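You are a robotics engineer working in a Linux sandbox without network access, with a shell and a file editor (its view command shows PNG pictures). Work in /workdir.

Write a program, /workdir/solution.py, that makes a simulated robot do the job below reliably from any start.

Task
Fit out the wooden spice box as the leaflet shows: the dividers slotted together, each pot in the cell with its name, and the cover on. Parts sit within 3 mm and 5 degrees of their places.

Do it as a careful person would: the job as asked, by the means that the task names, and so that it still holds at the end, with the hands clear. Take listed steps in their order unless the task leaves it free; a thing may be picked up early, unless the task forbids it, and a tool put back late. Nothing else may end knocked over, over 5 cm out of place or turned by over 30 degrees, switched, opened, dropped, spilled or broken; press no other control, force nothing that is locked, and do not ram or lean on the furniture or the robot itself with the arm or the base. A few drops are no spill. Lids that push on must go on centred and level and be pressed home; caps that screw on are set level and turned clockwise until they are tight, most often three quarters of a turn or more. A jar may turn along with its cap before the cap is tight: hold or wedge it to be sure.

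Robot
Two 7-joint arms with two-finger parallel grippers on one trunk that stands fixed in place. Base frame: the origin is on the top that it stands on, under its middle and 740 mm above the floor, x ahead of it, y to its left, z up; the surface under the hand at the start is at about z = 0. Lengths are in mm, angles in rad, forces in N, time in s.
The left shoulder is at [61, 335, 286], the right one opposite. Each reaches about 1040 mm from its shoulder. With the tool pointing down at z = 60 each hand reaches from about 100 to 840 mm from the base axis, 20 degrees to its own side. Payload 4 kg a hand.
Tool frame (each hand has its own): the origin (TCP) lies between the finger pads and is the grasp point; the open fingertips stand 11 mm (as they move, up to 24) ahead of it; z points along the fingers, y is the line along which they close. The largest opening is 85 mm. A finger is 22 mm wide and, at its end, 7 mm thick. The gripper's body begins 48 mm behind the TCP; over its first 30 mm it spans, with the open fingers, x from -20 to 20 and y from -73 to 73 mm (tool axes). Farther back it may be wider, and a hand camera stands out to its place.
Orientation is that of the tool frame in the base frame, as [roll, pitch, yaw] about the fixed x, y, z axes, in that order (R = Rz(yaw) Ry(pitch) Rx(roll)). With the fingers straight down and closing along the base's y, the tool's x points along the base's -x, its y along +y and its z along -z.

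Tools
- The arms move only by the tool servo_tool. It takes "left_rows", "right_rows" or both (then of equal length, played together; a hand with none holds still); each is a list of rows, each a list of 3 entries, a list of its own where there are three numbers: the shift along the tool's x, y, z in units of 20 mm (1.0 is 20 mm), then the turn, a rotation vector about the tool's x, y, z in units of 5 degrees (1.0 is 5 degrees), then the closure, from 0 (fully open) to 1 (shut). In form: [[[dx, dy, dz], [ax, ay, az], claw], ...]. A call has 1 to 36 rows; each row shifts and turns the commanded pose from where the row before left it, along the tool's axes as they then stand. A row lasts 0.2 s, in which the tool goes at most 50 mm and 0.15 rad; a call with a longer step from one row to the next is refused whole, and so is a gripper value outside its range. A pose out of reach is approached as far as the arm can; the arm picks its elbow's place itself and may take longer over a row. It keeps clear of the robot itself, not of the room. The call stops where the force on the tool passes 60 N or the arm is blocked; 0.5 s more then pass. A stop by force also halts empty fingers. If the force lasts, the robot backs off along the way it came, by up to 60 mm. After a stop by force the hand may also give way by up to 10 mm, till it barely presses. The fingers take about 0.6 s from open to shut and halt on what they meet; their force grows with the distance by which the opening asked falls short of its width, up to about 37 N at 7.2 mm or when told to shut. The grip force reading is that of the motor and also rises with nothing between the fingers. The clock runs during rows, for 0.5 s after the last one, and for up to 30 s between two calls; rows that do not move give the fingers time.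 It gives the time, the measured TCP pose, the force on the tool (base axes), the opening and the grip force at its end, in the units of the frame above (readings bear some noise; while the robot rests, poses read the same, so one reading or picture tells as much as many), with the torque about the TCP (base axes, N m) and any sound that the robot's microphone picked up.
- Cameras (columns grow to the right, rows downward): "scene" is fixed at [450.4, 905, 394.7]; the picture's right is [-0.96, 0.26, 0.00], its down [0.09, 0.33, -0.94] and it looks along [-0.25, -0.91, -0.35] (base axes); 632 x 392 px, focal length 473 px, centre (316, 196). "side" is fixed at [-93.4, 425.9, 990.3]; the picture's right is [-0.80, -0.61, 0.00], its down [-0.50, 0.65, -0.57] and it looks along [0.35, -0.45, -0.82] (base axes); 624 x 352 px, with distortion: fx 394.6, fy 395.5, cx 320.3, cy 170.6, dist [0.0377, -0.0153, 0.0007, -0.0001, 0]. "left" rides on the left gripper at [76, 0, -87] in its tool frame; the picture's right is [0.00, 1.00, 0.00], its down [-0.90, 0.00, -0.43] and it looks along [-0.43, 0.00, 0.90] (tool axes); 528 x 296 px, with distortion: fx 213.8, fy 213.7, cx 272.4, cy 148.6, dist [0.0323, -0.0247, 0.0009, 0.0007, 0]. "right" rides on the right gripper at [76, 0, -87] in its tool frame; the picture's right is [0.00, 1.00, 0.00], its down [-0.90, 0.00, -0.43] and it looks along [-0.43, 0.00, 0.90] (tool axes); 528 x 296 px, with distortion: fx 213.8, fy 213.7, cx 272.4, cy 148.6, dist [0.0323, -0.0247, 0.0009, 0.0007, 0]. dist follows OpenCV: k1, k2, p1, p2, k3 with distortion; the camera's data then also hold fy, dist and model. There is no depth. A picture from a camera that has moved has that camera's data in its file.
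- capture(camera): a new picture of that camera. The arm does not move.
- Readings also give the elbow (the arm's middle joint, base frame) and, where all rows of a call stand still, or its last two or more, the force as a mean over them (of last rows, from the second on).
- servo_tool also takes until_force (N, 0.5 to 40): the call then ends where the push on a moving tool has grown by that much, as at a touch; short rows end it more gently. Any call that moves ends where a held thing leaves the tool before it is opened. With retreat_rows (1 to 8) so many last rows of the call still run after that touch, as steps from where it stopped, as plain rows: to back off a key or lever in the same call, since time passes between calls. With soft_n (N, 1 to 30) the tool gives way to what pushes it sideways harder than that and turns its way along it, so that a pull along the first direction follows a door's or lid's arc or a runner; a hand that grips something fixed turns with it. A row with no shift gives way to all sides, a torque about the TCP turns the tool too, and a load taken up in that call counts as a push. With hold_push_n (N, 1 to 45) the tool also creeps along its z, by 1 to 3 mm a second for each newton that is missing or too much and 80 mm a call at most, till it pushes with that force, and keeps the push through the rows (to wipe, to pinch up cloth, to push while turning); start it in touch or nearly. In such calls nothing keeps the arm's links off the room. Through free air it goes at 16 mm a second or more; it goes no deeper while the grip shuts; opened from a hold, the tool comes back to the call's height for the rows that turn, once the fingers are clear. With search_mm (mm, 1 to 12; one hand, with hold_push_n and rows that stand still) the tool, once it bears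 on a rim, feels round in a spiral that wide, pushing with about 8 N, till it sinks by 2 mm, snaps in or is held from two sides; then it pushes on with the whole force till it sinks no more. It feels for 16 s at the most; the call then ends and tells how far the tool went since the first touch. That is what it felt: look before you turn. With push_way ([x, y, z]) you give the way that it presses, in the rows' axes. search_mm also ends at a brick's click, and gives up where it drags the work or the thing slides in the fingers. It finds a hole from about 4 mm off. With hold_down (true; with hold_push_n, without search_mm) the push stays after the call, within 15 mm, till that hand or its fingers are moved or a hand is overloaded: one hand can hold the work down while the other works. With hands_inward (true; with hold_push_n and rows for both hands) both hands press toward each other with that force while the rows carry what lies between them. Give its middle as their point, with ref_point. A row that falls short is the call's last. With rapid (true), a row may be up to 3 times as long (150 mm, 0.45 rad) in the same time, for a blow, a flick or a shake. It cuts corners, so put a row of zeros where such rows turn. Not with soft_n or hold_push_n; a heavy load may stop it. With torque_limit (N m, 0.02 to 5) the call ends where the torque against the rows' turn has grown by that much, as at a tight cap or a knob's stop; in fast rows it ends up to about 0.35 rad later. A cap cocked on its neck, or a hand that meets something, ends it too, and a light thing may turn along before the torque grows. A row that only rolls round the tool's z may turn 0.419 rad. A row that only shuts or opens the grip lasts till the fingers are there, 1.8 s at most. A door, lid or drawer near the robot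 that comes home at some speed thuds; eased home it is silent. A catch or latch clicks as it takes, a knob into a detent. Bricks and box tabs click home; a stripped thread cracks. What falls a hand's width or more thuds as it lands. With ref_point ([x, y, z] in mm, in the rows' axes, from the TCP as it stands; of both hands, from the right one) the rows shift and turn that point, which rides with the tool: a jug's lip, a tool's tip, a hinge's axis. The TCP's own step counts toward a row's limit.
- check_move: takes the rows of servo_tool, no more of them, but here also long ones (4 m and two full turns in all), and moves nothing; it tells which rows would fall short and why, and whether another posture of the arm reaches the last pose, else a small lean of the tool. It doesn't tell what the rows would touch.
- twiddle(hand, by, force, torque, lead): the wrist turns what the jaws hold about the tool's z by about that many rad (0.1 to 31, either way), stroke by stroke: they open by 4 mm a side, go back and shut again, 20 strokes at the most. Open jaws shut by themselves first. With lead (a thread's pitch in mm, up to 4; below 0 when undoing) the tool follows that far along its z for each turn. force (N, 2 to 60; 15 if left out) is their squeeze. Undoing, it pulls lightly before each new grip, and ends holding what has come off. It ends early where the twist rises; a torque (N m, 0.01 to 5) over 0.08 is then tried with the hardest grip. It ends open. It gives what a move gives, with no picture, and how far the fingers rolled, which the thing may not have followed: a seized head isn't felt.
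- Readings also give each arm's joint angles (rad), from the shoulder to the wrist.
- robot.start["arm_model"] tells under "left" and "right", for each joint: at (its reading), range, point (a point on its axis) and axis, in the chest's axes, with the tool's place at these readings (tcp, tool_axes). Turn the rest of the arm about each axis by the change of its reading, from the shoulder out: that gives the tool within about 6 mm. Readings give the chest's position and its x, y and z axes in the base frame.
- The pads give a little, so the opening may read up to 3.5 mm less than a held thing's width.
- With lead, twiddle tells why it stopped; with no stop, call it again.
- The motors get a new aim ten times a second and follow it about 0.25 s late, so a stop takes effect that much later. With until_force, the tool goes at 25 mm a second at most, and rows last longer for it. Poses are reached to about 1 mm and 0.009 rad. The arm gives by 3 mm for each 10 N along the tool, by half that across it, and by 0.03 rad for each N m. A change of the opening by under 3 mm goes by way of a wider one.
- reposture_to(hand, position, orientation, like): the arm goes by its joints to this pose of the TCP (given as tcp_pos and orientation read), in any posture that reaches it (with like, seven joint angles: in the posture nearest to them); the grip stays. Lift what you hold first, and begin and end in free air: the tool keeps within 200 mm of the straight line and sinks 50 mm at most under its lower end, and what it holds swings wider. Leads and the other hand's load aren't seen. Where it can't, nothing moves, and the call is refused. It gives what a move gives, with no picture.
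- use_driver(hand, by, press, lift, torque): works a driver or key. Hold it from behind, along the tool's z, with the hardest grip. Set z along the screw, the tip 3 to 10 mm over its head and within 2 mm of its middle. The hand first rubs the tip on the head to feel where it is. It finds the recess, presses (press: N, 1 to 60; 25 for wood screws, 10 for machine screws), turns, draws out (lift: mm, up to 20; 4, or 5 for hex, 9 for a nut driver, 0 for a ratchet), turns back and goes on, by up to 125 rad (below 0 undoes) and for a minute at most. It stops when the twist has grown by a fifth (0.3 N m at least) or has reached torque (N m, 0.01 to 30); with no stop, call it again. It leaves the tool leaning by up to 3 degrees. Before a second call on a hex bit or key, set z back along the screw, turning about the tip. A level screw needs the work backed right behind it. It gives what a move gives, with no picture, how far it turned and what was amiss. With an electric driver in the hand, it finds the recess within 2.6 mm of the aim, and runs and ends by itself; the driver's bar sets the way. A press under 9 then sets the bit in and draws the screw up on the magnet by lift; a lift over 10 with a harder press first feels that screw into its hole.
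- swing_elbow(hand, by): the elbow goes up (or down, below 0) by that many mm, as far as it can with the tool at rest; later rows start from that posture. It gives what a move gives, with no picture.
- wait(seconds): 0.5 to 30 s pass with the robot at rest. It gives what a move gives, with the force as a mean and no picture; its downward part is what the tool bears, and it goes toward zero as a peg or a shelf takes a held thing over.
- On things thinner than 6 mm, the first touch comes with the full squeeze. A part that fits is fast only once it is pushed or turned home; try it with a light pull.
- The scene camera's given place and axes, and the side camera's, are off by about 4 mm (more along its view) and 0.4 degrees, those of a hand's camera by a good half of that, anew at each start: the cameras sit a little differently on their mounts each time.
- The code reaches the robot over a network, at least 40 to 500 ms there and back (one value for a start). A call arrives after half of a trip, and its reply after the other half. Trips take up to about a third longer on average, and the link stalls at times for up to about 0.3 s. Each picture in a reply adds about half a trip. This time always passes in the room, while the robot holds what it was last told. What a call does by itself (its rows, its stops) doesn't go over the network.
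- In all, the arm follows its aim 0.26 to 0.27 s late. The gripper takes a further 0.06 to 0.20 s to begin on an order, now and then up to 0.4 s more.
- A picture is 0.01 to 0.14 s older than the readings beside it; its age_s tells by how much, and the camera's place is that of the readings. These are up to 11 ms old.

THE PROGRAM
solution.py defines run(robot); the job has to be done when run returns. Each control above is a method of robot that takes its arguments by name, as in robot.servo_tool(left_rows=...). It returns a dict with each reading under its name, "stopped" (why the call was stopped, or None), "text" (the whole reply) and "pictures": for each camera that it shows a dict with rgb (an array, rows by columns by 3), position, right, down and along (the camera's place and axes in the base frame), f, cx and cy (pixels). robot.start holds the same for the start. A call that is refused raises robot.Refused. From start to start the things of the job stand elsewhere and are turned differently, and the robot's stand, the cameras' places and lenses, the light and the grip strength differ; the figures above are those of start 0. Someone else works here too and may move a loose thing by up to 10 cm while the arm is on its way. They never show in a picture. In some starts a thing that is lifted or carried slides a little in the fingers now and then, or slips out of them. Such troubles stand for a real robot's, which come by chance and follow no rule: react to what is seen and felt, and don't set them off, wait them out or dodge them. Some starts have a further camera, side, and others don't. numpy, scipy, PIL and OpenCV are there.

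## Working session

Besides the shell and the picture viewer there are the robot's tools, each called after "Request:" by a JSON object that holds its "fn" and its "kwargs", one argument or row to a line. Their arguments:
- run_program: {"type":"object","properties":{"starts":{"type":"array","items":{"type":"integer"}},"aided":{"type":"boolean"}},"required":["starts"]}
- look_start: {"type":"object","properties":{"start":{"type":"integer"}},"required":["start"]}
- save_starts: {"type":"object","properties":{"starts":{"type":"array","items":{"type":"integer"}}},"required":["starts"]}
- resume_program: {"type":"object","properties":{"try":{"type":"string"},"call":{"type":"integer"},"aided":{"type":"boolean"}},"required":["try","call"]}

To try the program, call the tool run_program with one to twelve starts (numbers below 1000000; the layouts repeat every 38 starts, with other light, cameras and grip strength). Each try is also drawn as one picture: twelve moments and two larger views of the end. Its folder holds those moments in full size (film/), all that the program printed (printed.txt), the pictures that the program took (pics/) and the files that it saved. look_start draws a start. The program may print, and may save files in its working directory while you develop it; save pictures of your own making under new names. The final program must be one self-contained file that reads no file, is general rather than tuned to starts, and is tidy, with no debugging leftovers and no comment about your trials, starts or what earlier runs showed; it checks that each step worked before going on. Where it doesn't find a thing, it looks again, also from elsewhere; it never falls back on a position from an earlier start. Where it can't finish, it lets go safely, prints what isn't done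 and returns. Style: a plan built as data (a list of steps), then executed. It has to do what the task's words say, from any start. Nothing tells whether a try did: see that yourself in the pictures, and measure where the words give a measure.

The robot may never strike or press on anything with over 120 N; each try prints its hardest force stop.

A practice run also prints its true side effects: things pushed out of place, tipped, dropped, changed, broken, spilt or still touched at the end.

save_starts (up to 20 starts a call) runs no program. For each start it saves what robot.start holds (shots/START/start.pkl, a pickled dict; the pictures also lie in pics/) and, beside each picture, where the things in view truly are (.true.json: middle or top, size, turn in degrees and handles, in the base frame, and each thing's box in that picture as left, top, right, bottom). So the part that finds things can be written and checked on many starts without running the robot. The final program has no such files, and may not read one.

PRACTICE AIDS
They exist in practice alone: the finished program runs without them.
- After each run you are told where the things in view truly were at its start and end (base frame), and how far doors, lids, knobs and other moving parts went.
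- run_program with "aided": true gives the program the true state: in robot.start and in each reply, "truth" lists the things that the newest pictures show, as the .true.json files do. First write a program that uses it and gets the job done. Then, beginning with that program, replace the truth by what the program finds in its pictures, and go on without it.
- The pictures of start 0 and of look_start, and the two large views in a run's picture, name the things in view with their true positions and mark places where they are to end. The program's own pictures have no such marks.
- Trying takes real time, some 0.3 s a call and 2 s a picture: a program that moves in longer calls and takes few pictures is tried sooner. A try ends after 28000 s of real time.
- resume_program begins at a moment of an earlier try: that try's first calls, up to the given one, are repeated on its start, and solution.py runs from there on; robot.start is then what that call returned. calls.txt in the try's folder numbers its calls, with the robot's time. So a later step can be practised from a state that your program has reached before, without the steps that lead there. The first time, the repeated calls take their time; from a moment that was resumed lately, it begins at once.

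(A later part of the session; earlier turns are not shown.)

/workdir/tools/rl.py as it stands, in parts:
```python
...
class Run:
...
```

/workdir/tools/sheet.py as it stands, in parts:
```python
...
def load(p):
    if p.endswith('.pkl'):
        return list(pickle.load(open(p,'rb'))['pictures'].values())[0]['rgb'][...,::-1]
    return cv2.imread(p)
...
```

```bash
cd /workdir; cat tools/tr.sh; cat tools/dry.py; cat tools/dryall.sh; cat tools/dry2.py; cat tools/rl.py; J=1 W=170 bash tools/tr.sh 013_start13 1 130 | head -170
```

```text
#!/bin/bash
# tr.sh RUN FROM TO : compact trace between call numbers
[ -n "$J" ] && X="s/JJ//" || X="s/J \\[[^]]*\\]//"
awk -v a=$2 -v b=${3:-99999} '/^#/{n=substr($1,2)+0} n>=a&&n<=b' /workdir/runs/$1/trace.txt | sed -E "$X" | sed -E 's/ \([0-9.]+s\)$//; s/ +/ /g; s/\[ /[/g' | cut -c1-${W:-150}
from lib import *
from truth import truth
import time,types,sys
class Fake:
    class Refused(Exception): pass
    def __init__(s,st):
        s.start=st; s.r=dict(st); s.job=None; s.rows=0; s.calls=0; s.pics=0; s.minroom=1e9
    def servo_tool(s,left_rows=None,right_rows=None,until_force=None):
        side='left' if left_rows else 'right'; a=s.job.arms[side]; a.reading=s.r; P=a.pose; stop=None; rows=left_rows or right_rows
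        assert len(rows)<=36; s.rows+=len(rows); s.calls+=1
        for d,w,c in rows:
            d=np.array(d)*20; w=np.array(w)*5*DEG; assert np.linalg.norm(d)<=50 and np.linalg.norm(w)<=.15,(d,w)
            P=P@twist(np.r_[d,w]); j=s.job
            if until_force and j.held and (P[:3,:3]@d)[2]<0:
                t=j.things[j.held]; foot=carry(P@j.grip,[0,0,t.shape.low[2]]); foot[2]-=POT_RADIUS*np.sin(tilt_of(P@j.grip))*(t.kind in CELLS); inb=np.linalg.norm(foot[:2]-j.things['box'].pose[:2,3])<90
                if foot[2]<((SHOULDER_Z if t.kind=='cover' else FLOOR_Z) if inb else 0): stop='force'; break
        r=dict(s.r); r[side+'_tcp_pos']=P[:3,3]; r[side+'_orientation']=Rotation.from_matrix(P[:3,:3]).as_euler('xyz'); r['stopped']=stop
        r[side+'_elbow']=a.elbow(a.wrist(P)); r[side+'_finger_gap']=max(85*(1-c),s.width if c==1 else 0); r[side+'_ft_force']=[0,0,0]; r[side+'_joint angles']=a.joints(P); s.r=r
        return r
    def reposture_to(s,hand,position,orientation,like):
        a=s.job.arms[hand]; r=dict(s.r); r[hand+'_tcp_pos']=position; r[hand+'_orientation']=orientation; s.r=a.reading=r; r[hand+'_elbow']=a.elbow(a.wrist(a.pose)); return r
class Dry(Job):
    def look(s): s.robot.pics+=1; return types.SimpleNamespace(tool=s.arm.pose)
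    def locate(s,n,v): s.robot.width=HANDLING[KINDS[n]].width if n!='box' else getattr(s.robot,'width',0)
    def refine(s,*a): return 1
    def turn_to_label(s,*a): pass
    def check_hold(s,v): s.things[s.held].pose=v.tool@s.grip
    def calibrate(s):
        for h,sl,ro in ((200,.3,-1.5),(200,.75,0),(140,.35,0),(180,.3,1.5)): s.look_at(s.things['box'].middle,h,sl,ro,[s.arm])
        s.calibrated.add(s.arm.side)
    def take_stock(s,views):
        if s.things: return
        T=s.T; sh=iter(['left divider','right divider']); rng=s.rng
        L=[t for t in T if 'leaflet' in t['name']][0]; F=tpose(L)@shift(y=-96.5); s.things['leaflet']=Thing('leaflet',F@turn(x=-LEAFLET_LEAN))
        a=round((L['yaw']+90)/45)*45*DEG; w=np.array([np.cos(a),np.sin(a),0]); s.fixed.append(wall(w,w@F[:3,3]+200))
        for t in true_things(T):
            n={'long':'long divider'}.get(t.kind,t.kind) if t.kind!='short' else next(sh)
            if t.kind in CELLS and t.t['tilt']: t.pose=flat(*t.t['centre'],rng.uniform(0,6.3))@turn(y=t.t['tilt']*DEG)@shift(z=-POT_HEIGHT/2)
            elif t.kind in CELLS: t.pose=t.pose@turn(z=rng.uniform(0,6.3))
            s.things[n]=t
        C=Chart([],(450,-60),(540,740),4); P=np.dstack([C.places,np.zeros(C.places.shape[:2])]); ok=(P@w<w@F[:3,3]+200)&(P@w>w@F[:3,3]-600)
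        for t in T:
            l=np.abs(carry(inverse(tpose(t)),P)); ok&=~((l[...,0]<t['size'][0]/2)&(l[...,1]<t['size'][1]/2))
        C.maps['table',0]=ok*1.; s.table=C
        for n in CELLS: s.look_at(s.things[n].middle)
    def pick_up(s,step):
        g=super().pick_up(step); lean=np.degrees(np.arccos(-s.arm.pose[2,2]))
        s.log.append(step.name[:4]+':'+s.arm.side[0]+('/%d'%lean if lean>3 else '')); return g
    def set_aside(s,g): s.log[-1]+='*'; super().set_aside(g)
import os
if os.environ.get('WHY'):
  _r=Arm.route
  def route(a,s,e,S):
    p=_r(a,s,e,S)
    if p is None:
        print('NOROUTE',a.side,s[:3,3],s[:3,2],'roll %.1f'%a.roll(s),'->',e[:3,3],e[:3,2],'roll %.1f'%a.roll(e))
        for rb in(0,1):
            P=np.array([s]+a.sweep(shift(z=max(0,150-s[2,3]))@s,shift(z=max(0,150-e[2,3]))@e,rb)[::2]+[e]); R=np.array([a.room(P,[x],a.balls) for x in S])
            print('   ',a.reaches(P)*1,R.min(0).astype(int),R.argmin(0))
    return p
  Arm.route=route
for n in map(int,sys.argv[1:]):
    R=Fake(pickle.load(open(f'/workdir/shots/{n%38}/start.pkl','rb'))); J=Dry(R); R.job=J; J.T=truth(n%38); J.rng=np.random.default_rng(n); J.log=[]; t0=time.time()
    J.rise(); ok=all(J.carry_out(st) for st in PLAN); J.stand_clear()
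    print(n,'OK' if ok else 'FAIL',' '.join(J.log),'| %ds %d calls %d pics cpu %.0f'%(R.rows*.2+R.calls*.8,R.calls,R.pics,time.time()-t0),flush=True)
cd /workdir/tools; export OMP_NUM_THREADS=1; o=${1:-0}; (python3 -W ignore dry.py $(seq $o 2 $((o+37))) > ../tmp/d0.txt 2>&1 & python3 -W ignore dry.py $(seq $((o+1)) 2 $((o+37))) > ../tmp/d1.txt 2>&1; wait); cat ../tmp/d0.txt ../tmp/d1.txt | uniq -c | sed -E 's/ [a-z]+:[lr]\b( |$)/ /g; s/ [a-z]+:[lr]\b( |$)/ /g; s/ [a-z]+:[lr] / /g; s/\|.*//; s/  +/ /g' | grep -vE '^ 1 [0-9]+ OK *$'
import sys; n=int(sys.argv[1]); name=sys.argv[2]; sys.argv=sys.argv[:1]
from dry import *
R=Fake(pickle.load(open(f'/workdir/shots/{n}/start.pkl','rb'))); J=Dry(R); R.job=J; J.T=truth(n); J.rng=np.random.default_rng(0); J.log=[]
J.rise(); J.survey()
for a in J.arms.values():
  for tag,pose in (('pick',J.things[name].pose),('place',J.things['box'].pose@[s for s in PLAN if s.name==name][0].places[0])):
    for lean in(-20,-10,0,10,20):
      o=[]
      for P in pose@grips_of(KINDS[name],[lean])[:2]:
        st=np.array([P,P@shift(z=-NEAR),P@shift(z=-HOVER),shift(z=SAFE_Z)@P]); Rm=np.array([a.room(st,[x],hand_balls(22)).min() for x in J.obstacles(a,name)])
        o.append('%s r%.1f room%.0f@%d c%.1f'%(''.join(map(str,a.reaches(st,.45)*1)),a.roll(P),Rm.min(),Rm.argmin(),J.costs(a,name,P[None])[0]))
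      print(a.side,tag,lean,' | '.join(o))
"""helpers for recorded runs"""
from lib import *
import glob
class Run:
    def __init__(s,name):
        s.dir=glob.glob(f'/workdir/runs/{name}')[0]; s.calls=[]
        with open(s.dir+'/rec.pkl','rb') as f:
            while True:
                try: s.calls.append(pickle.load(f))
                except (EOFError,pickle.UnpicklingError): break
        s.start=s.calls[0][2]; s.eyes={'left':Eye(),'right':Eye()}; s.views={}; s.last={}
        last={'left':s.start,'right':s.start}
        for n,(name,k,r,snap) in enumerate(s.calls):
            if name=='capture':
                side=k['camera']; rd=last[side]; P=shift(*rd[side+'_tcp_pos']); P[:3,:3]=Rotation.from_euler('xyz',rd[side+'_orientation']).as_matrix()
                s.last[n]=(side,P,rd[side+'_finger_gap'])
            elif n and not isinstance(r,str):
                last[k.get('hand') or ('left' if 'left_rows' in k else 'right')]=r
        s.pics=sorted(s.last)
    def view(s,n):
        for m in s.pics:
            if m<=n and m not in s.views:
                side,P,gap=s.last[m]; pic=s.calls[m][2]['pictures'][side]
                v=View(pic,s.eyes[side],P,gap); v.raw=pic['rgb']; v.side=side; v.n=m; s.views[m]=v
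        v=s.views[n]; v.eye.correction=s.calls[n][3]['corr'][v.side]; return v
    def snap(s,n): return s.calls[n][3]
    def things(s,n): return {k:Thing(kind,P.copy()) for k,(kind,P) in s.calls[n][3]['things'].items()}
    def after(s,n): return s.things(min([m for m in s.pics if m>n] or [n]))
    def truth(s,n):
        t=s.calls[n][2].get('truth',[]); return t.get('things',[]) if isinstance(t,dict) else t
def mosaic(ims,cols=2,path='/workdir/tmp/o.png'):
    h=max(i.shape[0] for i in ims); w=max(i.shape[1] for i in ims)
    ims=[np.pad(i,[[0,h-i.shape[0]],[0,w-i.shape[1]],[0,0]]) for i in ims]
    while len(ims)%cols: ims.append(ims[0]*0)
    cv2.imwrite(path,np.vstack([np.hstack(ims[i:i+cols]) for i in range(0,len(ims),cols)]))
#1 2s run>run>rise r[6] [399.7 -360.4 378. ] F [0.5 0.1 0.4] gap 85.4 J [1.1 0.1 1.4 1.6 -0.1 1.5 -2.9] 
#2 8s run>rise>straighten r[0] [350.1 -523.9 429.9] F [0.9 -0.2 -0.9] gap 85.4 J [-0.5 0.1 0.1 1.4 -0. 1.7 -1. ] 
#3 10s run>run>rise l[6] [400.6 46.1 381.9] F [0.1 -0.3 0.5] gap 85.3 J [0.4 0.3 -0.4 1.2 0.1 1.6 2.3] 
#4 14s run>rise>go l[14] [299.5 98.8 428.6] F [0. -0.4 -0.5] gap 85.3 J [0.5 0.1 -0.3 1.4 0. 1.7 0.8] 
#5 15s survey>go>go l[3] [299.7 100.3 429.7] F [-0.1 -0.4 -0.2] gap 85.3 J [0.5 0.1 -0.3 1.4 0. 1.7 0.8] 
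#6 15s PIC left run>carry_out>survey
#7 18s survey>go>go l[5] [299.2 169.3 438.9] F [-0.6 0.1 -0.8] gap 85.3 J [0.6 0.1 -0.3 1.4 0.3 1.9 0.7] 
#8 18s PIC left run>carry_out>survey
#9 22s use>go>go l[14] [441.4 -47.4 700.7] F [0.1 -0.1 0.9] gap 85.3 J [0.5 -0. -0.3 1.1 -0. 1. 0. ] 
#10 23s survey>go>go r[3] [349.9 -524.5 431. ] F [-0.6 -1.1 -0.1] gap 85.4 J [-0.5 0.1 0.1 1.4 -0. 1.7 -1. ] 
#11 23s PIC right run>carry_out>survey
#12 26s survey>go>go r[9] [349.6 -223.5 431.3] F [-0.4 1.1 0.2] gap 85.4 J [-0. 0. -0.4 1.5 -0. 1.7 -1.9] 
#13 26s PIC right run>carry_out>survey
#14 40s look_at>go>go r[11] [167.2 -69.9 131.7] F [0.3 0.1 -0.1] gap 85.4 J [0.5 0.3 -0.8 2.3 0.4 0.7 -1.9] 
#15 40s PIC right calibrate>calibrate>look_at
 refine box 0.92 [182.4 -79.6 0.6 -90.1 0.4]
 locate box [182.4 -79.6 0.6 -90.1 0.4]
#16 45s look_at>go>go r[12] [219. -15.9 129.4] F [0.3 0.2 -0.3] gap 85.4 J [0.3 0.6 -1.1 2.1 0.7 0.9 -0.8] 
#17 47s look_at>go>go r[0] [218.7 -15.8 129.4] F [0.1 0.4 -0.6] gap 85.4 J [0.7 0.4 -0.5 2.1 0.3 0.7 -0.3] 
#18 47s PIC right calibrate>calibrate>look_at
 refine box 0.85 [184.7 -81.8 0.5 -90. 0.3]
 locate box [184.7 -81.8 0.5 -90. 0.3]
#19 50s look_at>go>go r[5] [174.7 -103.9 73.3] F [0.2 0.5 -0.1] gap 85.4 J [0.8 0.4 -0.4 2.4 0.4 0.4 -0.5] 
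#20 50s PIC right calibrate>calibrate>look_at
 refine box 0.86 [184.6 -81.6 0.5 -90. 0.3]
 locate box [184.6 -81.6 0.5 -90. 0.3]
#21 54s look_at>go>go r[13] [200.7 -97.4 111.2] F [0.9 0.4 -0.2] gap 85.4 J [0.3 0.4 -0.9 2.3 0.6 0.6 0.8] 
#22 54s PIC right calibrate>calibrate>look_at
 refine box 0.88 [186.9 -79.7 0.5 -90. 0.3]
 locate box [186.9 -79.7 0.5 -90. 0.3]
 calibrated right [-0.5 -1.7 -0.4 0.1 -0.2 -0. ]
#23 63s look_at>go>go r[30] [127.2 -486. 125.5] F [0.3 -0.6 0.1] gap 85.4 J [-1. 0.3 0.3 2.4 -0.2 0.9 0.1] 
#24 63s PIC right take_stock>take_stock_of_pots>look_at
#25 68s use>go>go r[11] [352.3 -523.6 430.2] F [0.3 -0.1 0. ] gap 85.4 J [-0.5 0.1 0.1 1.4 -0. 1.7 -1. ] 
#26 72s look_at>go>go l[19] [200.1 -72.9 130.9] F [0.1 0.5 -0.6] gap 85.3 J [1. 0.5 -0.3 1.8 0.2 0.8 1.3] 
#27 72s PIC left calibrate>calibrate>look_at
 refine box 0.93 [184.5 -76.3 1.4 -90. 0.2]
 locate box [184.5 -76.3 1.4 -90. 0.2]
#28 76s look_at>go>go l[12] [197.1 -148.2 132. ] F [-0.6 -0.6 0.2] gap 85.3 J [1.3 0.6 0.1 1.6 -0. 0.9 0.1] 
#29 76s PIC left calibrate>calibrate>look_at
 refine box 0.87 [181.9 -78.9 2. -90. 0.1]
 locate box [181.9 -78.9 2. -90. 0.1]
#30 79s look_at>go>go l[5] [178.3 -52.7 71.4] F [0.5 1.2 -0.5] gap 85.3 J [1.3 0.6 0.1 2. -0.1 0.6 0.2] 
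#31 79s PIC left calibrate>calibrate>look_at
 refine box 0.88 [181.5 -79.2 1.5 -90. 0.2]
 locate box [181.5 -79.2 1.5 -90. 0.2]
#32 83s look_at>go>go l[13] [159.5 -77.5 111.6] F [0. 0.8 0.5] gap 85.3 J [1.6 0.5 0.5 1.9 -0.3 0.8 -1. ] 
#33 83s PIC left calibrate>calibrate>look_at
 refine box 0.86 [183.8 -82.1 1.4 -90. 0.3]
 locate box [183.8 -82.1 1.4 -90. 0.3]
 calibrated left [-3.4 -0.5 1.2 0.2 0.2 -0.1]
#34 89s look_at>go>go l[10] [218.7 -265.5 142.6] F [-0.7 0.1 0.3] gap 85.3 J [1.4 0.9 0.2 1. -0.1 1.2 -0.2] 
#35 89s PIC left take_stock>take_stock_of_pots>look_at
#36 92s look_at>go>go l[3] [219.7 -267. 142.7] F [-0.4 -0.1 0.1] gap 85.3 J [1.4 0.9 0.2 1. -0.1 1.2 -0.2] 
#37 92s PIC left take_stock_of_pots>look_again>look_at
#38 98s use>go>go l[17] [440.4 -39. 697.1] F [0.5 -0.8 -0.2] gap 85.3 J [1.1 -0.1 0.4 1.1 0. 1. 0. ] 
#39 101s look_at>go>go r[10] [419.2 -338.3 140.1] F [0.5 -0.1 -0.1] gap 85.4 J [-0.2 0.4 -0.2 2. 0.1 0.8 -1.1] 
#40 101s PIC right take_stock>take_stock_of_pots>look_at
#41 105s look_at>go>go r[10] [433.4 -313.4 146.5] F [0.9 -0.5 -0.2] gap 85.4 J [-0.3 0.4 -0.5 2. 0.3 0.8 -0.3] 
#42 105s PIC right take_stock_of_pots>look_again>look_at
#43 109s look_at>go>go r[8] [363.9 -116.2 143.4] F [-0.3 -0.3 -0.8] gap 85.4 J [0.1 0.5 -0.7 2. 0.4 0.8 -0.3] 
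#44 109s PIC right take_stock>take_stock_of_pots>look_at
#45 114s look_at>go>go r[13] [224.2 -548.3 142.5] F [1. 0.2 0.3] gap 85.4 J [-1.1 0.2 -0.1 2.3 0.1 0.7 0.2] 
#46 114s PIC right take_stock>take_stock_of_pots>look_at
#47 118s look_at>go>go r[8] [410.3 -438.3 145.2] F [-0.1 -0.2 0.6] gap 85.4 J [-0.6 0.4 -0.4 2. 0.2 0.8 0.1] 
#48 118s PIC right take_stock>take_stock_of_pots>look_at
#49 123s look_at>go>go r[15] [454.6 -254.8 141. ] F [0.3 0.2 0.4] gap 85.4 J [0.2 0.4 0. 1.9 -0. 0.8 -1.9] 
#50 123s PIC right take_stock>take_stock_of_pots>look_at
#51 126s look_at>go>go r[3] [455.8 -257.5 144.1] F [-0.3 0.4 -0.4] gap 85.4 J [0.2 0.4 0. 1.9 -0. 0.8 -1.9] 
#52 126s PIC right take_stock_of_pots>look_again>look_at
#53 130s look_at>go>go r[6] [509.9 -282. 126.5] F [-0.3 0.3 -0.3] gap 85.4 J [-0.2 0.5 -0.1 1.9 -0.5 0.6 -1.6] 
#54 130s PIC right take_stock>take_stock_of_pots>look_at
#55 133s look_at>go>go r[3] [511.2 -280.3 123.2] F [1.1 0.3 -0.2] gap 85.4 J [-0.2 0.5 -0.1 2. -0.5 0.6 -1.6] 
#56 133s PIC right take_stock_of_pots>look_again>look_at
#57 138s survey>go>go r[14] [521.9 -559.5 378.8] F [0.3 -0.5 0.1] gap 85.4 J [-0.6 0.5 -0.2 0.9 0.1 1.7 -0.1] 
#58 138s PIC right run>carry_out>survey
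#59 143s survey>go>go r[21] [229.1 -601.8 379. ] F [0.2 0.1 1. ] gap 85.4 J [-0.7 0. 0.3 1.6 -0. 1.5 -2.1] 
#60 143s PIC right run>carry_out>survey
#61 150s survey>go>go r[25] [279.5 -98. 378.3] F [-0.2 0.6 0.5] gap 85.4 J [0.2 0. -0.7 1.6 0. 1.5 -0.8] 
#62 150s PIC right run>carry_out>survey
#63 154s use>go>go r[14] [348.6 -528.4 429. ] F [0.4 -0.9 -0.2] gap 85.4 J [-0.5 0.1 0.1 1.4 -0. 1.7 -0.9] 
#64 157s survey>go>go l[13] [299. 327.5 399.6] F [0.1 -0.3 -0.3] gap 85.3 J [1. -0.3 0.7 1.7 0.2 1.6 -0.3] 
#65 157s PIC left run>carry_out>survey
#66 172s look_at>go>go l[17] [223. -274. 145.7] F [1.1 -0.2 -0.1] gap 85.3 J [1.4 0.9 0.2 1. -0.2 1.3 -0.2] 
#67 172s PIC left take_stock>take_stock_of_pots>look_at
#68 176s look_at>go>go l[3] [223.6 -273.6 142.8] F [-0.5 0.2 0.7] gap 85.3 J [1.4 0.9 0.2 1. -0.1 1.2 -0.2] 
#69 176s PIC left take_stock_of_pots>look_again>look_at
#70 181s look_at>go>go l[15] [170.6 -375.5 123.8] F [-0.2 -0.2 0.5] gap 85.3 J [1.4 1. 0.3 0.8 -0.6 1.2 -1.7] 
#71 181s PIC left take_stock>take_stock_of_pots>look_at
#72 187s use>go>go l[18] [444. -39.6 698.5] F [0.1 0.5 0. ] gap 85.3 J [1.4 -0.1 0.6 1.1 0.1 1. -0. ] 
#73 189s look_at>go>go r[9] [385.2 -468. 144. ] F [-0.8 0.4 0.2] gap 85.4 J [-0.4 0.3 -0. 2.1 0. 0.8 -1. ] 
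#74 189s PIC right take_stock>take_stock_of_pots>look_at
#75 194s look_at>go>go r[10] [367.3 -151.7 139.2] F [-0.4 -0.9 0.4] gap 85.4 J [0.2 0.4 -0.4 2. 0.2 0.8 -1.1] 
#76 194s PIC right take_stock>take_stock_of_pots>look_at
#77 198s look_at>go>go r[7] [429.1 -335.4 141.9] F [1. -1.1 0.2] gap 85.4 J [-0.2 0.4 -0.2 2. 0.1 0.8 -0.8] 
#78 198s PIC right take_stock>take_stock_of_pots>look_at
#79 202s look_at>go>go r[10] [193.6 -556.8 144.1] F [-0.1 0. 0.6] gap 85.4 J [-0.8 0.2 0.2 2.3 -0.1 0.7 -0.6] 
#80 202s PIC right take_stock>take_stock_of_pots>look_at
#81 211s look_at>go>go r[34] [443.6 206.3 220.2] F [-0.3 -0.2 -0.3] gap 85.4 J [0.9 1. -0.7 0.6 0.9 1.7 1.3] 
#82 213s look_at>go>go r[5] [455.7 233.4 127.6] F [-0.3 -0.2 -0.4] gap 85.4 J [0.9 1.1 -0.8 0.8 1. 1.5 1.4] 
#83 213s PIC right take_stock>take_stock_of_pots>look_at
#84 216s look_at>go>go r[3] [459.8 238.3 123.3] F [0.3 0.6 -0.5] gap 85.4 J [0.9 1.2 -0.8 0.7 1. 1.5 1.4] 
#85 216s PIC right take_stock_of_pots>look_again>look_at
 ! survey Trouble not all things were found
#86 228s survey>go>go r[34] [348. -523.5 430.1] F [-0.7 0. -0.3] gap 85.4 J [-0.6 0.1 -0. 1.4 0. 1.7 -1. ] 
#87 229s survey>go>go r[1] [347.9 -523. 430.2] F [1.1 0.8 -0.7] gap 85.4 J [-0.6 0.1 -0. 1.4 0. 1.7 -1. ] 
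#88 229s PIC right run>carry_out>survey
#89 232s survey>go>go r[9] [350.6 -222.6 430.9] F [0.8 -0.4 -1. ] gap 85.4 J [-0.1 0. -0.5 1.5 0. 1.7 -1.9] 
#90 232s PIC right run>carry_out>survey
#91 235s use>go>go r[9] [350.2 -521.3 430. ] F [-0.2 -0.1 0.8] gap 85.4 J [-0.6 0.1 0. 1.4 -0. 1.7 -1. ] 
#92 238s survey>go>go l[12] [299.1 96.2 431.1] F [-0.5 0.7 0.2] gap 85.3 J [1.4 0. 0.6 1.4 -0. 1.7 0.8] 
#93 238s PIC left run>carry_out>survey
#94 241s survey>go>go l[5] [297.9 169.4 440.2] F [0. 1.5 -0.1] gap 85.3 J [1.5 0.1 0.7 1.4 0.2 1.9 0.9] 
#95 241s PIC left run>carry_out>survey
#96 252s use>go>go l[14] [439.4 -44.1 700.9] F [0.1 -0.1 -1. ] gap 85.3 J [1.4 -0.1 0.6 1.1 0.1 1. -0. ] 
#97 255s look_at>go>go r[11] [130.4 -487.1 123.3] F [0.9 0.7 0. ] gap 85.4 J [-1. 0.3 0.3 2.3 -0.2 0.9 0. ] 
#98 255s PIC right take_stock>take_stock_of_pots>look_at
#99 260s use>go>go r[11] [350.8 -524.3 429.6] F [-0.1 0.6 -0.6] gap 85.4 J [-0.5 0.1 0.1 1.4 -0. 1.7 -1. ] 
#100 264s look_at>go>go l[17] [231.1 -258.6 140.7] F [-0.1 -0.1 0.2] gap 85.3 J [1.4 0.9 0.3 1.1 -0.3 1.2 -0.4] 
#101 264s PIC left take_stock>take_stock_of_pots>look_at
#102 267s look_at>go>go l[3] [227.1 -262.7 142.8] F [0.4 0.4 0.4] gap 85.3 J [1.4 0.9 0.3 1.1 -0.3 1.2 -0.4] 
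#103 267s PIC left take_stock_of_pots>look_again>look_at
#104 273s use>go>go l[17] [438. -42.3 699.1] F [-0.6 -0.6 -0.5] gap 85.3 J [1.4 -0.1 0.6 1.1 0.1 1. -0. ] 
#105 275s look_at>go>go r[10] [415.8 -342.4 146.4] F [0.9 -0.3 -0.4] gap 85.4 J [-0.2 0.3 -0.2 2. 0.1 0.8 -1.1] 
#106 275s PIC right take_stock>take_stock_of_pots>look_at
#107 280s look_at>go>go r[10] [437.7 -311.8 140.9] F [0.6 -0.2 -1.1] gap 85.4 J [-0.3 0.4 -0.4 2. 0.2 0.8 -0.3] 
#108 280s PIC right take_stock_of_pots>look_again>look_at
#109 284s look_at>go>go r[9] [365.3 -118. 142.9] F [-0.7 0.3 0.6] gap 85.4 J [0.1 0.5 -0.7 2. 0.4 0.8 -0.3] 
#110 284s PIC right take_stock>take_stock_of_pots>look_at
#111 289s look_at>go>go r[13] [221.1 -547.8 141.8] F [0.3 0.3 0.1] gap 85.4 J [-1. 0.2 -0.1 2.3 0. 0.7 0.2] 
#112 289s PIC right take_stock>take_stock_of_pots>look_at
#113 293s look_at>go>go r[8] [410.3 -436.6 144. ] F [0.1 -0.1 -0.4] gap 85.4 J [-0.6 0.4 -0.3 2. 0.2 0.8 0.1] 
#114 293s PIC right take_stock>take_stock_of_pots>look_at
 survey 
 leaflet [394. -20. 0. -88.5 30. ]
 cover [98. 148. 7. 5. 0.]
 box [186. -76. 0. -90. 0.]
 long divider [274. 388. 37.6 90. 0. ]
 left divider [318. 392. 37.6 96. 0. ]
 right divider [226. 392. 37.6 90. 0. ]
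 cumin [120.1 -418.9 -0. 96. 0. ]
 turmeric [208.4 -239. 12. -126. 0. ]
 chilli [403.7 -312. 0. -0.1 0. ]
 cardamom [339.7 -140.3 0. -43.5 0. ]
 salt [195.1 -501.9 24.5 -88.6 90. ]
 mustard [377.7 -435.9 0. 45.1 0. ]
 plan long divider left tool [274. 376.7 47.1] lean 20
#115 304s use>go>go r[14] [351.4 -523.1 429.6] F [0.2 0.8 0.3] gap 85.4 J [-0.6 0.1 -0. 1.4 0. 1.7 -1. ] 
#116 309s pick_up>go>go l[19] [273.1 410.1 142.8] F [-1. 0.5 0. ] gap 22.3 J [1.5 -1.2 1.3 2.3 0.8 1.3 1. ] 
#117 313s pick_up>go>go l[0] [273.3 410.3 142.8] F [0.2 0.4 0.3] gap 22.3 J [1.8 -0.3 2.4 2.3 -0.1 0.8 2.3] 
#118 313s PIC left carry_out>put>pick_up
 refine long divider 0.82 [270.9 384.9 37.6 91.3 0. ]
 refine long divider 0.97 [270.7 395. 37.6 91.3 0. ]
 locate long divider [270.7 395. 37.6 91.3 0. ]
 plan long divider left tool [270.9 383.8 47.1] lean 20
#119 315s put>pick_up>slide l[5] [270.9 390.8 71.8] F [-0.6 0.2 -0.4] gap 22.3 J [1.9 -0.5 2.5 2.4 0. 0.5 2.2] 
#120 315s PIC left carry_out>put>pick_up
 refine long divider 0.96 [271.1 395.4 37.6 91.3 0. ]
#121 318s carry_out>put>pick_up l[8] [273.6 385.1 47.5] F [-0.1 -0.5 0.3] gap 22.3 J [2. -0.6 2.6 2.5 0.1 0.4 2.1] 
#122 318s PIC left carry_out>put>pick_up
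 refine long divider 0.88 [271.2 395.4 37.6 91.3 0. ]
#123 320s carry_out>put>pick_up l[2] [271.4 384.2 46.6] F [-0.7 0.8 0.5] gap 22.3 J [2. -0.6 2.6 2.5 0.1 0.4 2.1] 
#124 320s PIC left carry_out>put>pick_up
 refine long divider 0.87 [271. 395.5 37.6 91.3 0. ]
#125 322s put>pick_up>set_opening l[1] [271.6 384.3 46.6] F [1.1 -0.8 -0.3] gap 3.9 J [2. -0.6 2.6 2.5 0.1 0.4 2.1] 
#126 324s put>pick_up>step l[5] [271.2 385.2 75.5] F [0. -0.1 -0.3] gap 3.9 J [1.9 -0.5 2.5 2.4 0. 0.5 2.2] 
#127 329s set_in>go>go l[19] [267.7 -26.7 137.2] F [0.1 -0.8 0.1] gap 3.9 J [3.1 -0.9 1.6 2.2 1.2 0.8 -0.5] 
#128 330s set_in>go>go l[0] [267.9 -25.6 137.2] F [-0.9 -0.7 -0.3] gap 3.9 J [3.1 -0.9 1.7 2.2 1.2 0.8 -0.5] 
#129 331s set_in>go>go l[5] [267.5 -26.5 137.3] F [-0.9 0.3 0.2] gap 3.9 J [3.1 -0.9 1.6 2.2 1.2 0.8 -0.5] 
#130 332s set_in>go>go l[0] [267.7 -26.3 137.3] F [-0.1 0. -1.2] gap 3.9 J [3.1 -0.9 1.7 2.2 1.2 0.8 -0.5] 
```

```bash
cd /workdir; for r in 013_start27 013_start6; do echo == $r; cat runs/$r/printed.txt | head -30; n=$(grep -n "fell short" runs/$r/trace.txt | head -1 | cut -d: -f1); grep -c . runs/$r/trace.txt; done; python3 - <<'E'
import pickle,numpy as np
s=pickle.load(open('/workdir/shots/0/start.pkl','rb'))
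m=s['arm_model']['left']; np.set_printoptions(precision=1,suppress=True)
p=np.vstack([m['point'],m['tcp']])+s['chest position']; print(p); print(np.linalg.norm(np.diff(p[[1,3,5,7]],axis=0),axis=1))
E
grep -n "l\[0\]\|r\[0\]" runs/013_start27/trace.txt runs/013_start6/trace.txt runs/012*/trace.txt | sed -E 's/F \[[^]]*\]//; s/ +/ /g' | cut -c1-170
```

```text
== 013_start27
The long divider is in its place.
The left divider is in its place.
right divider: the left arm fell short
right divider: the left arm fell short
right divider: the left arm fell short
The right divider is in its place.
The turmeric is in its place.
The chilli is in its place.
The cardamom is in its place.
The salt is in its place.
The mustard is in its place.
The cumin is in its place.
The cover is in its place.
clock 876 calls 504 cpu 145
873
== 013_start6
The long divider is in its place.
The left divider is in its place.
The right divider is in its place.
The turmeric is in its place.
The chilli is in its place.
cardamom: the right arm fell short
cardamom: the right arm fell short
The cardamom is in its place.
The salt is in its place.
The mustard is in its place.
The cumin is in its place.
The cover is in its place.
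clock 790 calls 387 cpu 132
693
[[ 59.9 330.  157.5]
 [ 61.3 335.2 285.8]
 [179.5 310.9 458.3]
 [292.4 275.5 632.3]
 [453.8 143.7 623.6]
 [537.6  79.1 618.3]
 [537.5  79.  450.9]
 [537.5  79.  308.8]]
[420.8 314.5 309.5]
runs/013_start27/trace.txt:27:#21 51s look_at>go>go r[0] [ 238.8 -154.2 112.9] gap 85.4 J [ 0.3 0.3 -0.5 2.4 0.3 0.5 1. ] 
runs/013_start27/trace.txt:162:#93 190s set_in>go>go r[0] [ 215.9 -104.2 135.6] gap 3.7 J [ 0.4 0.3 -0.6 2.2 0.1 0.8 2.2] 
runs/013_start27/trace.txt:193:#111 225s pick_up>go>go l[0] [366.5 326.8 145.5] gap 21.9 J [ 2.5 -0.3 2.4 2.2 0.3 0.7 1.2] 
runs/013_start27/trace.txt:211:#122 240s set_in>go>go l[0] [305.1 62.3 125.7] gap 4.2 J [ 3.1 -1. 1.6 2.1 1. 1.2 -1.2] 
runs/013_start27/trace.txt:213:#124 241s set_in>go>go l[0] [306.2 61.6 125.7] gap 4.2 J [ 3.1 -0.9 1.7 2.1 1. 1.2 -1.2] 
runs/013_start27/trace.txt:215:#126 243s set_in>go>go l[0] [305.8 60.8 125.7] gap 4.2 J [ 3.1 -1. 1.6 2.1 1. 1.2 -1.2] 
runs/013_start27/trace.txt:219:#130 253s set_aside>go>go l[0] [366.1 332.9 130.6] gap 4.2 J [ 2.6 -0.3 2.5 2.2 0.3 0.7 1.4] 
runs/013_start27/trace.txt:243:#146 277s set_in>go>go l[0] [287.4 68.7 127. ] gap 4.1 J [ 3.1 -0.9 1.6 2.1 1. 1.2 0.5] 
runs/013_start27/trace.txt:245:#148 279s set_in>go>go l[0] [288.6 67.5 127.5] gap 4.1 J [ 3.1 -0.9 1.7 2.1 1. 1.2 0.5] 
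runs/013_start27/trace.txt:247:#150 281s set_in>go>go l[0] [289.5 66.4 128.4] gap 4.1 J [ 3.1 -0.9 1.7 2.1 1. 1.2 0.5] 
runs/013_start27/trace.txt:251:#154 290s set_aside>go>go l[0] [366.9 336. 130.4] gap 4.1 J [ 2.6 -0.3 2.6 2.2 0.3 0.7 1.4] 
runs/013_start27/trace.txt:278:#172 316s set_in>go>go l[0] [303. 63.9 126.2] gap 4.1 J [ 3.1 -1. 1.6 2.1 1. 1.2 -1.2] 
runs/013_start27/trace.txt:280:#174 318s set_in>go>go l[0] [303.8 62.6 126.7] gap 4.1 J [ 3.1 -0.9 1.7 2.1 1. 1.2 -1.2] 
runs/013_start27/trace.txt:282:#176 320s set_in>go>go l[0] [304.5 61.9 126.7] gap 4.1 J [ 3.1 -0.9 1.6 2.1 1. 1.2 -1.2] 
runs/013_start27/trace.txt:286:#180 330s set_aside>go>go l[0] [367.3 334.6 130.4] gap 4.1 J [ 2.5 -0.3 2.5 2.2 0.3 0.7 1.3] 
runs/013_start27/trace.txt:331:#210 396s pick_up>go>go l[0] [372. 409.6 141.3] gap 21.8 J [-0.2 0.4 0.5 2.1 -0.6 1. -0.6] 
runs/013_start27/trace.txt:447:#278 515s pick_up>go>go r[0] [ 438.6 -418.5 105.6] gap 57.9 J [ 0.6 0.7 0.4 2. 0.7 0.8 -2.5] 
runs/013_start27/trace.txt:462:#288 535s set_aside>go>go r[0] [ 365.5 -212.7 127.7] gap 49.1 J [ 0.7 0.7 -0.3 1.8 0.6 1.4 0.3] 
runs/013_start6/trace.txt:2:#2 13s run>rise>straighten r[0] [ 350.3 -523.9 429.6] gap 85.1 J [-0.5 0.1 0.1 1.4 -0. 1.7 -1. ] 
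runs/013_start6/trace.txt:27:#21 60s look_at>go>go r[0] [ 337.5 -151.4 111.1] gap 85.1 J [ 0.2 0.4 -0.4 2.2 0.3 0.6 1.3] 
runs/013_start6/trace.txt:388:#216 450s pick_up>go>go r[0] [ 624.2 -484.2 171.2] gap 58.2 J [-0.7 1.4 -1.9 1.1 -1.6 -1.9 3.1] 
runs/013_start6/trace.txt:390:#218 453s pick_up>go>go r[0] [ 624. -484.2 169.9] gap 58.2 J [-0.7 1.4 -1.9 1.1 -1.6 -2. 3.1] 
runs/013_start6/trace.txt:392:#220 455s pick_up>go>go r[0] [ 624. -484.1 169.7] gap 58.2 J [-0.7 1.4 -1.9 1.1 -1.6 -2. 3.1] 
runs/013_start6/trace.txt:395:#222 458s pick_up>go>go r[0] [ 624. -484.1 169.7] gap 58.2 J [-0.7 1.4 -1.9 1.1 -1.6 -2. 3.1] 
runs/013_start6/trace.txt:397:#224 460s pick_up>go>go r[0] [ 624. -484.1 169.7] gap 58.2 J [-0.7 1.4 -1.9 1.1 -1.6 -2. 3.1] 
runs/013_start6/trace.txt:399:#226 462s pick_up>go>go r[0] [ 623.4 -483.9 169.9] gap 58.2 J [-0.7 1.4 -1.9 1.1 -1.6 -1.9 3.1] 
runs/013_start6/trace.txt:401:#228 469s survey>go>go r[0] [ 347.1 -522.3 428.2] gap 58.2 J [-1.5 0.2 -1.1 1.4 -3. -1.7 2. ] 
runs/013_start6/trace.txt:406:#233 479s use>go>go r[0] [ 351.1 -524.4 424.4] gap 58.2 J [-1.4 0.2 -1. 1.4 -3. -1.7 2. ] 
runs/013_start6/trace.txt:415:#242 503s look_at>go>go r[0] [ 501.4 -143.1 143.1] gap 58.2 J [ 0.2 0.6 -0.2 1.6 -3. -0.9 1.9] 
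runs/013_start6/trace.txt:476:#270 563s look_at>go>go r[0] [ 389. -193.5 114.2] gap 58.5 J [ 0.2 0.4 -0.3 2.1 -2.9 -0.7 2.5] 
runs/013_start6/trace.txt:500:#283 586s set_in>go>go r[0] [ 367.8 -191.4 155.3] gap 49.3 J [-0.3 0.5 -1. 2.1 -2.6 -0.9 3. ] 
runs/013_start6/trace.txt:524:#295 609s pick_up>go>go r[0] [ 289.5 -435.8 152.5] gap 58.4 J [-1.1 0.4 -1. 2.2 -2.7 -1. 3. ] 
runs/013_start6/trace.txt:538:#304 627s set_in>go>go r[0] [295.4 -70.4 153.9] gap 49.5 J [ 0.4 0.5 -0.6 1.9 -2.9 -1. 2.7] 
runs/013_start6/trace.txt:562:#316 651s pick_up>go>go r[0] [ 492.3 -589.3 157.6] gap 58.5 J [-0.9 0.8 -0.4 1.3 -3. -1.3 2.6] 
runs/013_start6/trace.txt:619:#348 712s set_in>go>go r[0] [ 303.5 -198.2 153.9] gap 49.1 J [-0.3 0.3 -1. 2.2 -2.7 -0.8 3.1] 
runs/013_start6/trace.txt:647:#362 737s pick_up>go>go r[0] [248. 135. 170.8] gap 44.5 J [ 1.1 0.6 -0.2 1.5 -3. -1.1 3. ] 
runs/012_start2/trace.txt:2:#2 12s run>rise>straighten r[0] [ 350. -523.8 429.9] gap 85.4 J [-0.6 0.1 0. 1.4 0. 1.7 -1. ] 
runs/012_start2/trace.txt:33:#21 58s look_at>go>go r[0] [ 344.7 -147.2 111.5] gap 85.4 J [ 0.3 0.4 -0.4 2.1 0.2 0.6 1.3] 
runs/012_start2/trace.txt:704:#357 739s survey>go>go r[0] [ 280.8 -100.7 380.8] gap 44.9 J [ 2.4 0.1 1.8 1.6 -0.1 1.5 -0.6] 
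runs/012_start4/trace.txt:2:#2 7s run>rise>straighten r[0] [ 350.1 -523.6 430. ] gap 85.2 J [-0.5 0.1 0.1 1.4 -0. 1.7 -1. ] 
runs/012_start4/trace.txt:33:#21 53s look_at>go>go r[0] [ 437.9 -322.3 111.8] gap 85.2 J [-0.3 0.5 -0.4 2. 0.3 0.7 1.1] 
runs/012_start4/trace.txt:359:#182 363s pick_up>go>go r[0] [ 562.9 -181.1 103.1] gap 58.3 J [ 0.9 0.8 0.3 1.8 0.9 0.7 -2.2] 
runs/012_start4/trace.txt:441:#227 447s set_aside>go>go r[0] [ 597.8 -610. 136.7] gap 49.9 J [-0.8 0.7 -0.3 1.7 -0.3 0.4 0.9] 
runs/012_start4/trace.txt:796:#420 823s survey>go>go r[0] [ 280.3 -100.8 379.6] gap 45.0 J [ 2.5 0.1 1.9 1.6 -0.1 1.5 -0.6] 
```

```bash
cd /workdir; J=1 W=170 bash tools/tr.sh 013_start6 205 245 | sed -E 's/F \[[^]]*\]//'; python3 - <<'E'
import sys; sys.path.insert(0,'/workdir/tools')
from rl import *
R=Run('013_start6')
for n in (215,216,217,218,228): print(n,R.calls[n][0],{k:v for k,v in R.calls[n][1].items() if 'rows' not in k},'\n',R.calls[n][2]['text'][:700],'\n')
E
```

```text
#205 420s put>pick_up>step r[5] [486.5 -204.2 67.7]  gap 49.4 J [0.6 0.8 0.1 1.6 0.4 1.1 0.7] 
#206 427s set_aside>go>go r[31] [623.5 -477.6 124.8]  gap 49.4 J [0.6 0.9 0.6 1.9 -1.7 -0.6 0.5] 
#207 427s PIC right carry_out>put>set_aside
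 check_hold grip [-27.7 0.3 30.8 -89.6 1. 155.8]
#208 430s put>set_aside>slide r[3] [623.6 -476.7 109. ]  gap 49.4 J [0.6 0.9 0.6 1.9 -1.6 -0.6 0.4] 
#209 433s put>set_aside>step r[12] [623.2 -475.4 54.1]  gap 49.4 J [0.6 1.1 0.5 1.9 -1.5 -0.5 0.2] 
#210 437s put>set_aside>step r[16] [623. -476.1 38.6]  gap 49.4 J [0.6 1.1 0.5 1.9 -1.5 -0.5 0.2] STOP stopped in row 14 (right hand): the force on the too
#211 438s set_aside>let_go>set_opening r[1] [623. -476.1 38.6]  gap 58.2 J [0.6 1.1 0.5 1.9 -1.5 -0.5 0.2] 
#212 440s put>set_aside>let_go r[5] [609.8 -455.8 88.2]  gap 58.2 J [0.6 1. 0.5 1.9 -1.6 -0.6 0.3] 
 plan cardamom right tool [629.5 -487. 53.3] lean 0
#213 444s pick_up>go>go r[11] [629.3 -486. 152.2]  gap 58.2 J [-0.6 0.9 -0.8 1.2 -2.5 -1.3 2.5] 
#214 444s PIC right carry_out>put>pick_up
 refine cardamom 0.75 [629. -487.2 -0. -60. 0. ]
 locate cardamom [629. -487.2 -0. -123. 0. ]
 plan cardamom right tool [629. -487.2 54.2] lean 0
#215 449s pick_up>go>go r[10] [624.2 -484.1 171.3]  gap 58.2 J [-0.7 1.4 -1.9 1.1 -1.6 -1.9 3.1] 
#216 450s pick_up>go>go r[0] [624.2 -484.2 171.2]  gap 58.2 J [-0.7 1.4 -1.9 1.1 -1.6 -1.9 3.1] 
#217 452s pick_up>go>go r[3] [624.2 -484.1 170.1]  gap 58.2 J [-0.7 1.4 -2. 1.1 -1.5 -2. 3.1] 
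#218 453s pick_up>go>go r[0] [624. -484.2 169.9]  gap 58.2 J [-0.7 1.4 -1.9 1.1 -1.6 -2. 3.1] 
#219 454s pick_up>go>go r[3] [624. -484.1 169.7]  gap 58.2 J [-0.7 1.4 -1.9 1.1 -1.6 -2. 3.1] 
#220 455s pick_up>go>go r[0] [624. -484.1 169.7]  gap 58.2 J [-0.7 1.4 -1.9 1.1 -1.6 -2. 3.1] 
 plan cardamom right tool [629. -487.2 54.2] lean 0
#221 456s pick_up>go>go r[7] [624. -484.1 169.7]  gap 58.2 J [-0.7 1.4 -1.9 1.1 -1.6 -2. 3.1] 
#222 458s pick_up>go>go r[0] [624. -484.1 169.7]  gap 58.2 J [-0.7 1.4 -1.9 1.1 -1.6 -2. 3.1] 
#223 459s pick_up>go>go r[7] [624. -484.1 169.7]  gap 58.2 J [-0.7 1.4 -1.9 1.1 -1.6 -2. 3.1] 
#224 460s pick_up>go>go r[0] [624. -484.1 169.7]  gap 58.2 J [-0.7 1.4 -1.9 1.1 -1.6 -2. 3.1] 
#225 461s pick_up>go>go r[7] [623.1 -483.6 170.2]  gap 58.2 J [-0.7 1.5 -2.1 1.1 -1.4 -2.1 3.1] 
#226 462s pick_up>go>go r[0] [623.4 -483.9 169.9]  gap 58.2 J [-0.7 1.4 -1.9 1.1 -1.6 -1.9 3.1] 
#227 466s survey>go>go r[16] [347. -522.2 428.2]  gap 58.2 J [-1.6 0.6 -1.8 1.4 -2.6 -1.9 1.5] 
#228 469s survey>go>go r[0] [347.1 -522.3 428.2]  gap 58.2 J [-1.5 0.2 -1.1 1.4 -3. -1.7 2. ] 
#229 469s PIC right run>carry_out>survey
#230 473s survey>go>go r[9] [354.7 -223.2 432. ]  gap 58.2 J [-0.9 0.1 -1.5 1.4 -3. -1.7 1.1] 
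#231 473s PIC right run>carry_out>survey
#232 476s use>go>go r[9] [351.1 -524.9 424.3]  gap 58.2 J [-1.5 0.6 -1.8 1.4 -2.5 -1.9 1.5] 
#233 479s use>go>go r[0] [351.1 -524.4 424.4]  gap 58.2 J [-1.4 0.2 -1. 1.4 -3. -1.7 2. ] 
#234 482s survey>go>go l[12] [301.3 101. 431.3]  gap 58.5 J [1.6 0. 0.9 1.4 -0. 1.7 0.9] 
#235 482s PIC left run>carry_out>survey
#236 485s survey>go>go l[5] [300.3 170.8 440. ]  gap 58.5 J [1.7 0.1 1. 1.4 0.2 1.9 0.9] 
#237 485s PIC left run>carry_out>survey
#238 493s use>go>go l[14] [440.4 -47.9 699.9]  gap 58.5 J [1.7 -0.1 0.8 1.1 0.1 1. -0. ] 
#239 496s look_at>go>go r[11] [633.6 -522.5 146.7]  gap 58.2 J [-0.6 1. -0.8 1.1 -2.5 -1.3 1.7] 
#240 496s PIC right take_stock>take_stock_of_pots>look_at
#241 501s look_at>go>go r[11] [501.2 -143. 143.5]  gap 58.2 J [-0.1 0.8 -0.9 1.6 -2.5 -1.1 1.5] 
#242 503s look_at>go>go r[0] [501.4 -143.1 143.1]  gap 58.2 J [0.2 0.6 -0.2 1.6 -3. -0.9 1.9] 
#243 503s PIC right take_stock>take_stock_of_pots>look_at
#244 509s look_at>go>go r[12] [478.7 -586.4 145.2]  gap 58.2 J [-0.9 0.7 -0.5 1.6 -2.8 -1. 1.6] 
#245 509s PIC right take_stock>take_stock_of_pots>look_at
215 servo_tool {} 
 clock: 449.2
left_tcp_pos: [441.3, -44.0, 701.2]
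left_orientation: [3.133, -1.049, -0.775]
left_ft_force: [-0.4, 0.7, -0.3]
left_wrist_torque: [0.01, 0.02, -0.01]
left_finger_gap: 58.5
left_grasp_force: 0.0
left_joint angles: [1.625, -0.068, 0.777, 1.124, 0.093, 1.016, -0.045]
left_elbow: [67.7, 354.9, 706.4]
right_tcp_pos: [624.2, -484.1, 171.3]
right_orientation: [-3.14, 0.001, 0.373]
right_ft_force: [0.1, 0.7, -0.3]
right_wrist_torque: [-0.06, -0.04, 0.0]
right_finger_gap: 58.2
right_grasp_force: 0.2
right_joint angles: [-0.721, 1.391, -1.874, 1.14, -1.614, -1.922, 3.061]
right_elbow: [359.8, -613.6, 367.1]
right hand out of reach, approached as far as the arm can: row 8 (row 8: joint 7 a 

216 swing_elbow {'hand': 'right', 'by': 223.04495448961552} 
 clock: 450.4
left_tcp_pos: [441.3, -44.1, 701.1]
left_orientation: [3.133, -1.049, -0.775]
left_ft_force: [0.6, 0.2, 1.0]
left_wrist_torque: [-0.01, 0.01, -0.06]
left_finger_gap: 58.5
left_grasp_force: 0.1
left_joint angles: [1.625, -0.066, 0.777, 1.124, 0.093, 1.016, -0.045]
left_elbow: [67.7, 354.9, 706.4]
right_tcp_pos: [624.2, -484.2, 171.2]
right_orientation: [3.14, 0.003, 0.372]
right_ft_force: [0.4, 0.4, -0.3]
right_wrist_torque: [-0.01, -0.03, 0.0]
right_finger_gap: 58.2
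right_grasp_force: 0.1
right_joint angles: [-0.719, 1.389, -1.869, 1.138, -1.616, -1.922, 3.06]
right_elbow: [362.5, -614.4, 368.8]
right hand out of reach, approached as far as the arm can: row 1
chest position: [-0 

217 servo_tool {} 
 clock: 451.5
left_tcp_pos: [441.3, -44.1, 701.1]
left_orientation: [3.133, -1.049, -0.775]
left_ft_force: [0.3, -0.1, -0.5]
left_wrist_torque: [0.0, -0.01, -0.02]
left_finger_gap: 58.5
left_grasp_force: 0.1
left_joint angles: [1.625, -0.066, 0.777, 1.124, 0.093, 1.016, -0.045]
left_elbow: [67.7, 354.9, 706.4]
right_tcp_pos: [624.2, -484.1, 170.1]
right_orientation: [-3.141, 0.002, 0.381]
right_ft_force: [0.2, -0.7, 0.2]
right_wrist_torque: [-0.02, -0.01, 0.03]
right_finger_gap: 58.2
right_grasp_force: 0.1
right_joint angles: [-0.696, 1.449, -1.988, 1.143, -1.51, -2.002, 3.065]
right_elbow: [369.9, -609.5, 342.9]
right hand out of reach, approached as far as the arm can: row 1 (row 1: joint 7 

218 swing_elbow {'hand': 'right', 'by': 246.88583171654068} 
 clock: 452.8
left_tcp_pos: [441.3, -44.2, 701.1]
left_orientation: [3.133, -1.049, -0.775]
left_ft_force: [0.0, 0.1, -0.4]
left_wrist_torque: [0.03, 0.02, 0.01]
left_finger_gap: 58.5
left_grasp_force: 0.1
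left_joint angles: [1.625, -0.066, 0.777, 1.124, 0.093, 1.016, -0.044]
left_elbow: [67.7, 354.9, 706.4]
right_tcp_pos: [624.0, -484.2, 169.9]
right_orientation: [3.14, 0.004, 0.381]
right_ft_force: [0.0, -0.4, 0.3]
right_wrist_torque: [0.01, -0.01, 0.04]
right_finger_gap: 58.2
right_grasp_force: 0.2
right_joint angles: [-0.71, 1.419, -1.927, 1.143, -1.564, -1.96, 3.063]
right_elbow: [365.1, -613.3, 355.8]
right hand out of reach, approached as far as the arm can: row 1
chest position: [-0.2 

228 swing_elbow {'hand': 'right', 'by': 58.40775528459994} 
 clock: 468.9
left_tcp_pos: [441.3, -44.1, 701.1]
left_orientation: [3.133, -1.049, -0.775]
left_ft_force: [-0.6, 0.8, 1.1]
left_wrist_torque: [-0.01, 0.01, 0.01]
left_finger_gap: 58.5
left_grasp_force: 0.1
left_joint angles: [1.625, -0.066, 0.777, 1.124, 0.093, 1.018, -0.044]
left_elbow: [67.7, 354.9, 706.4]
right_tcp_pos: [347.1, -522.3, 428.2]
right_orientation: [-3.14, -0.004, -1.566]
right_ft_force: [0.7, 0.0, -0.1]
right_wrist_torque: [-0.02, 0.01, -0.02]
right_finger_gap: 58.2
right_grasp_force: 0.1
right_joint angles: [-1.487, 0.188, -1.108, 1.368, -2.969, -1.684, 1.981]
right_elbow: [56.9, -407.2, 701.6]
chest position: [-0.2, -0.0, 285.9]
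chest axes: [[1.0, 0.0, 0.0], [0.0, 1.0, 0.0 
```

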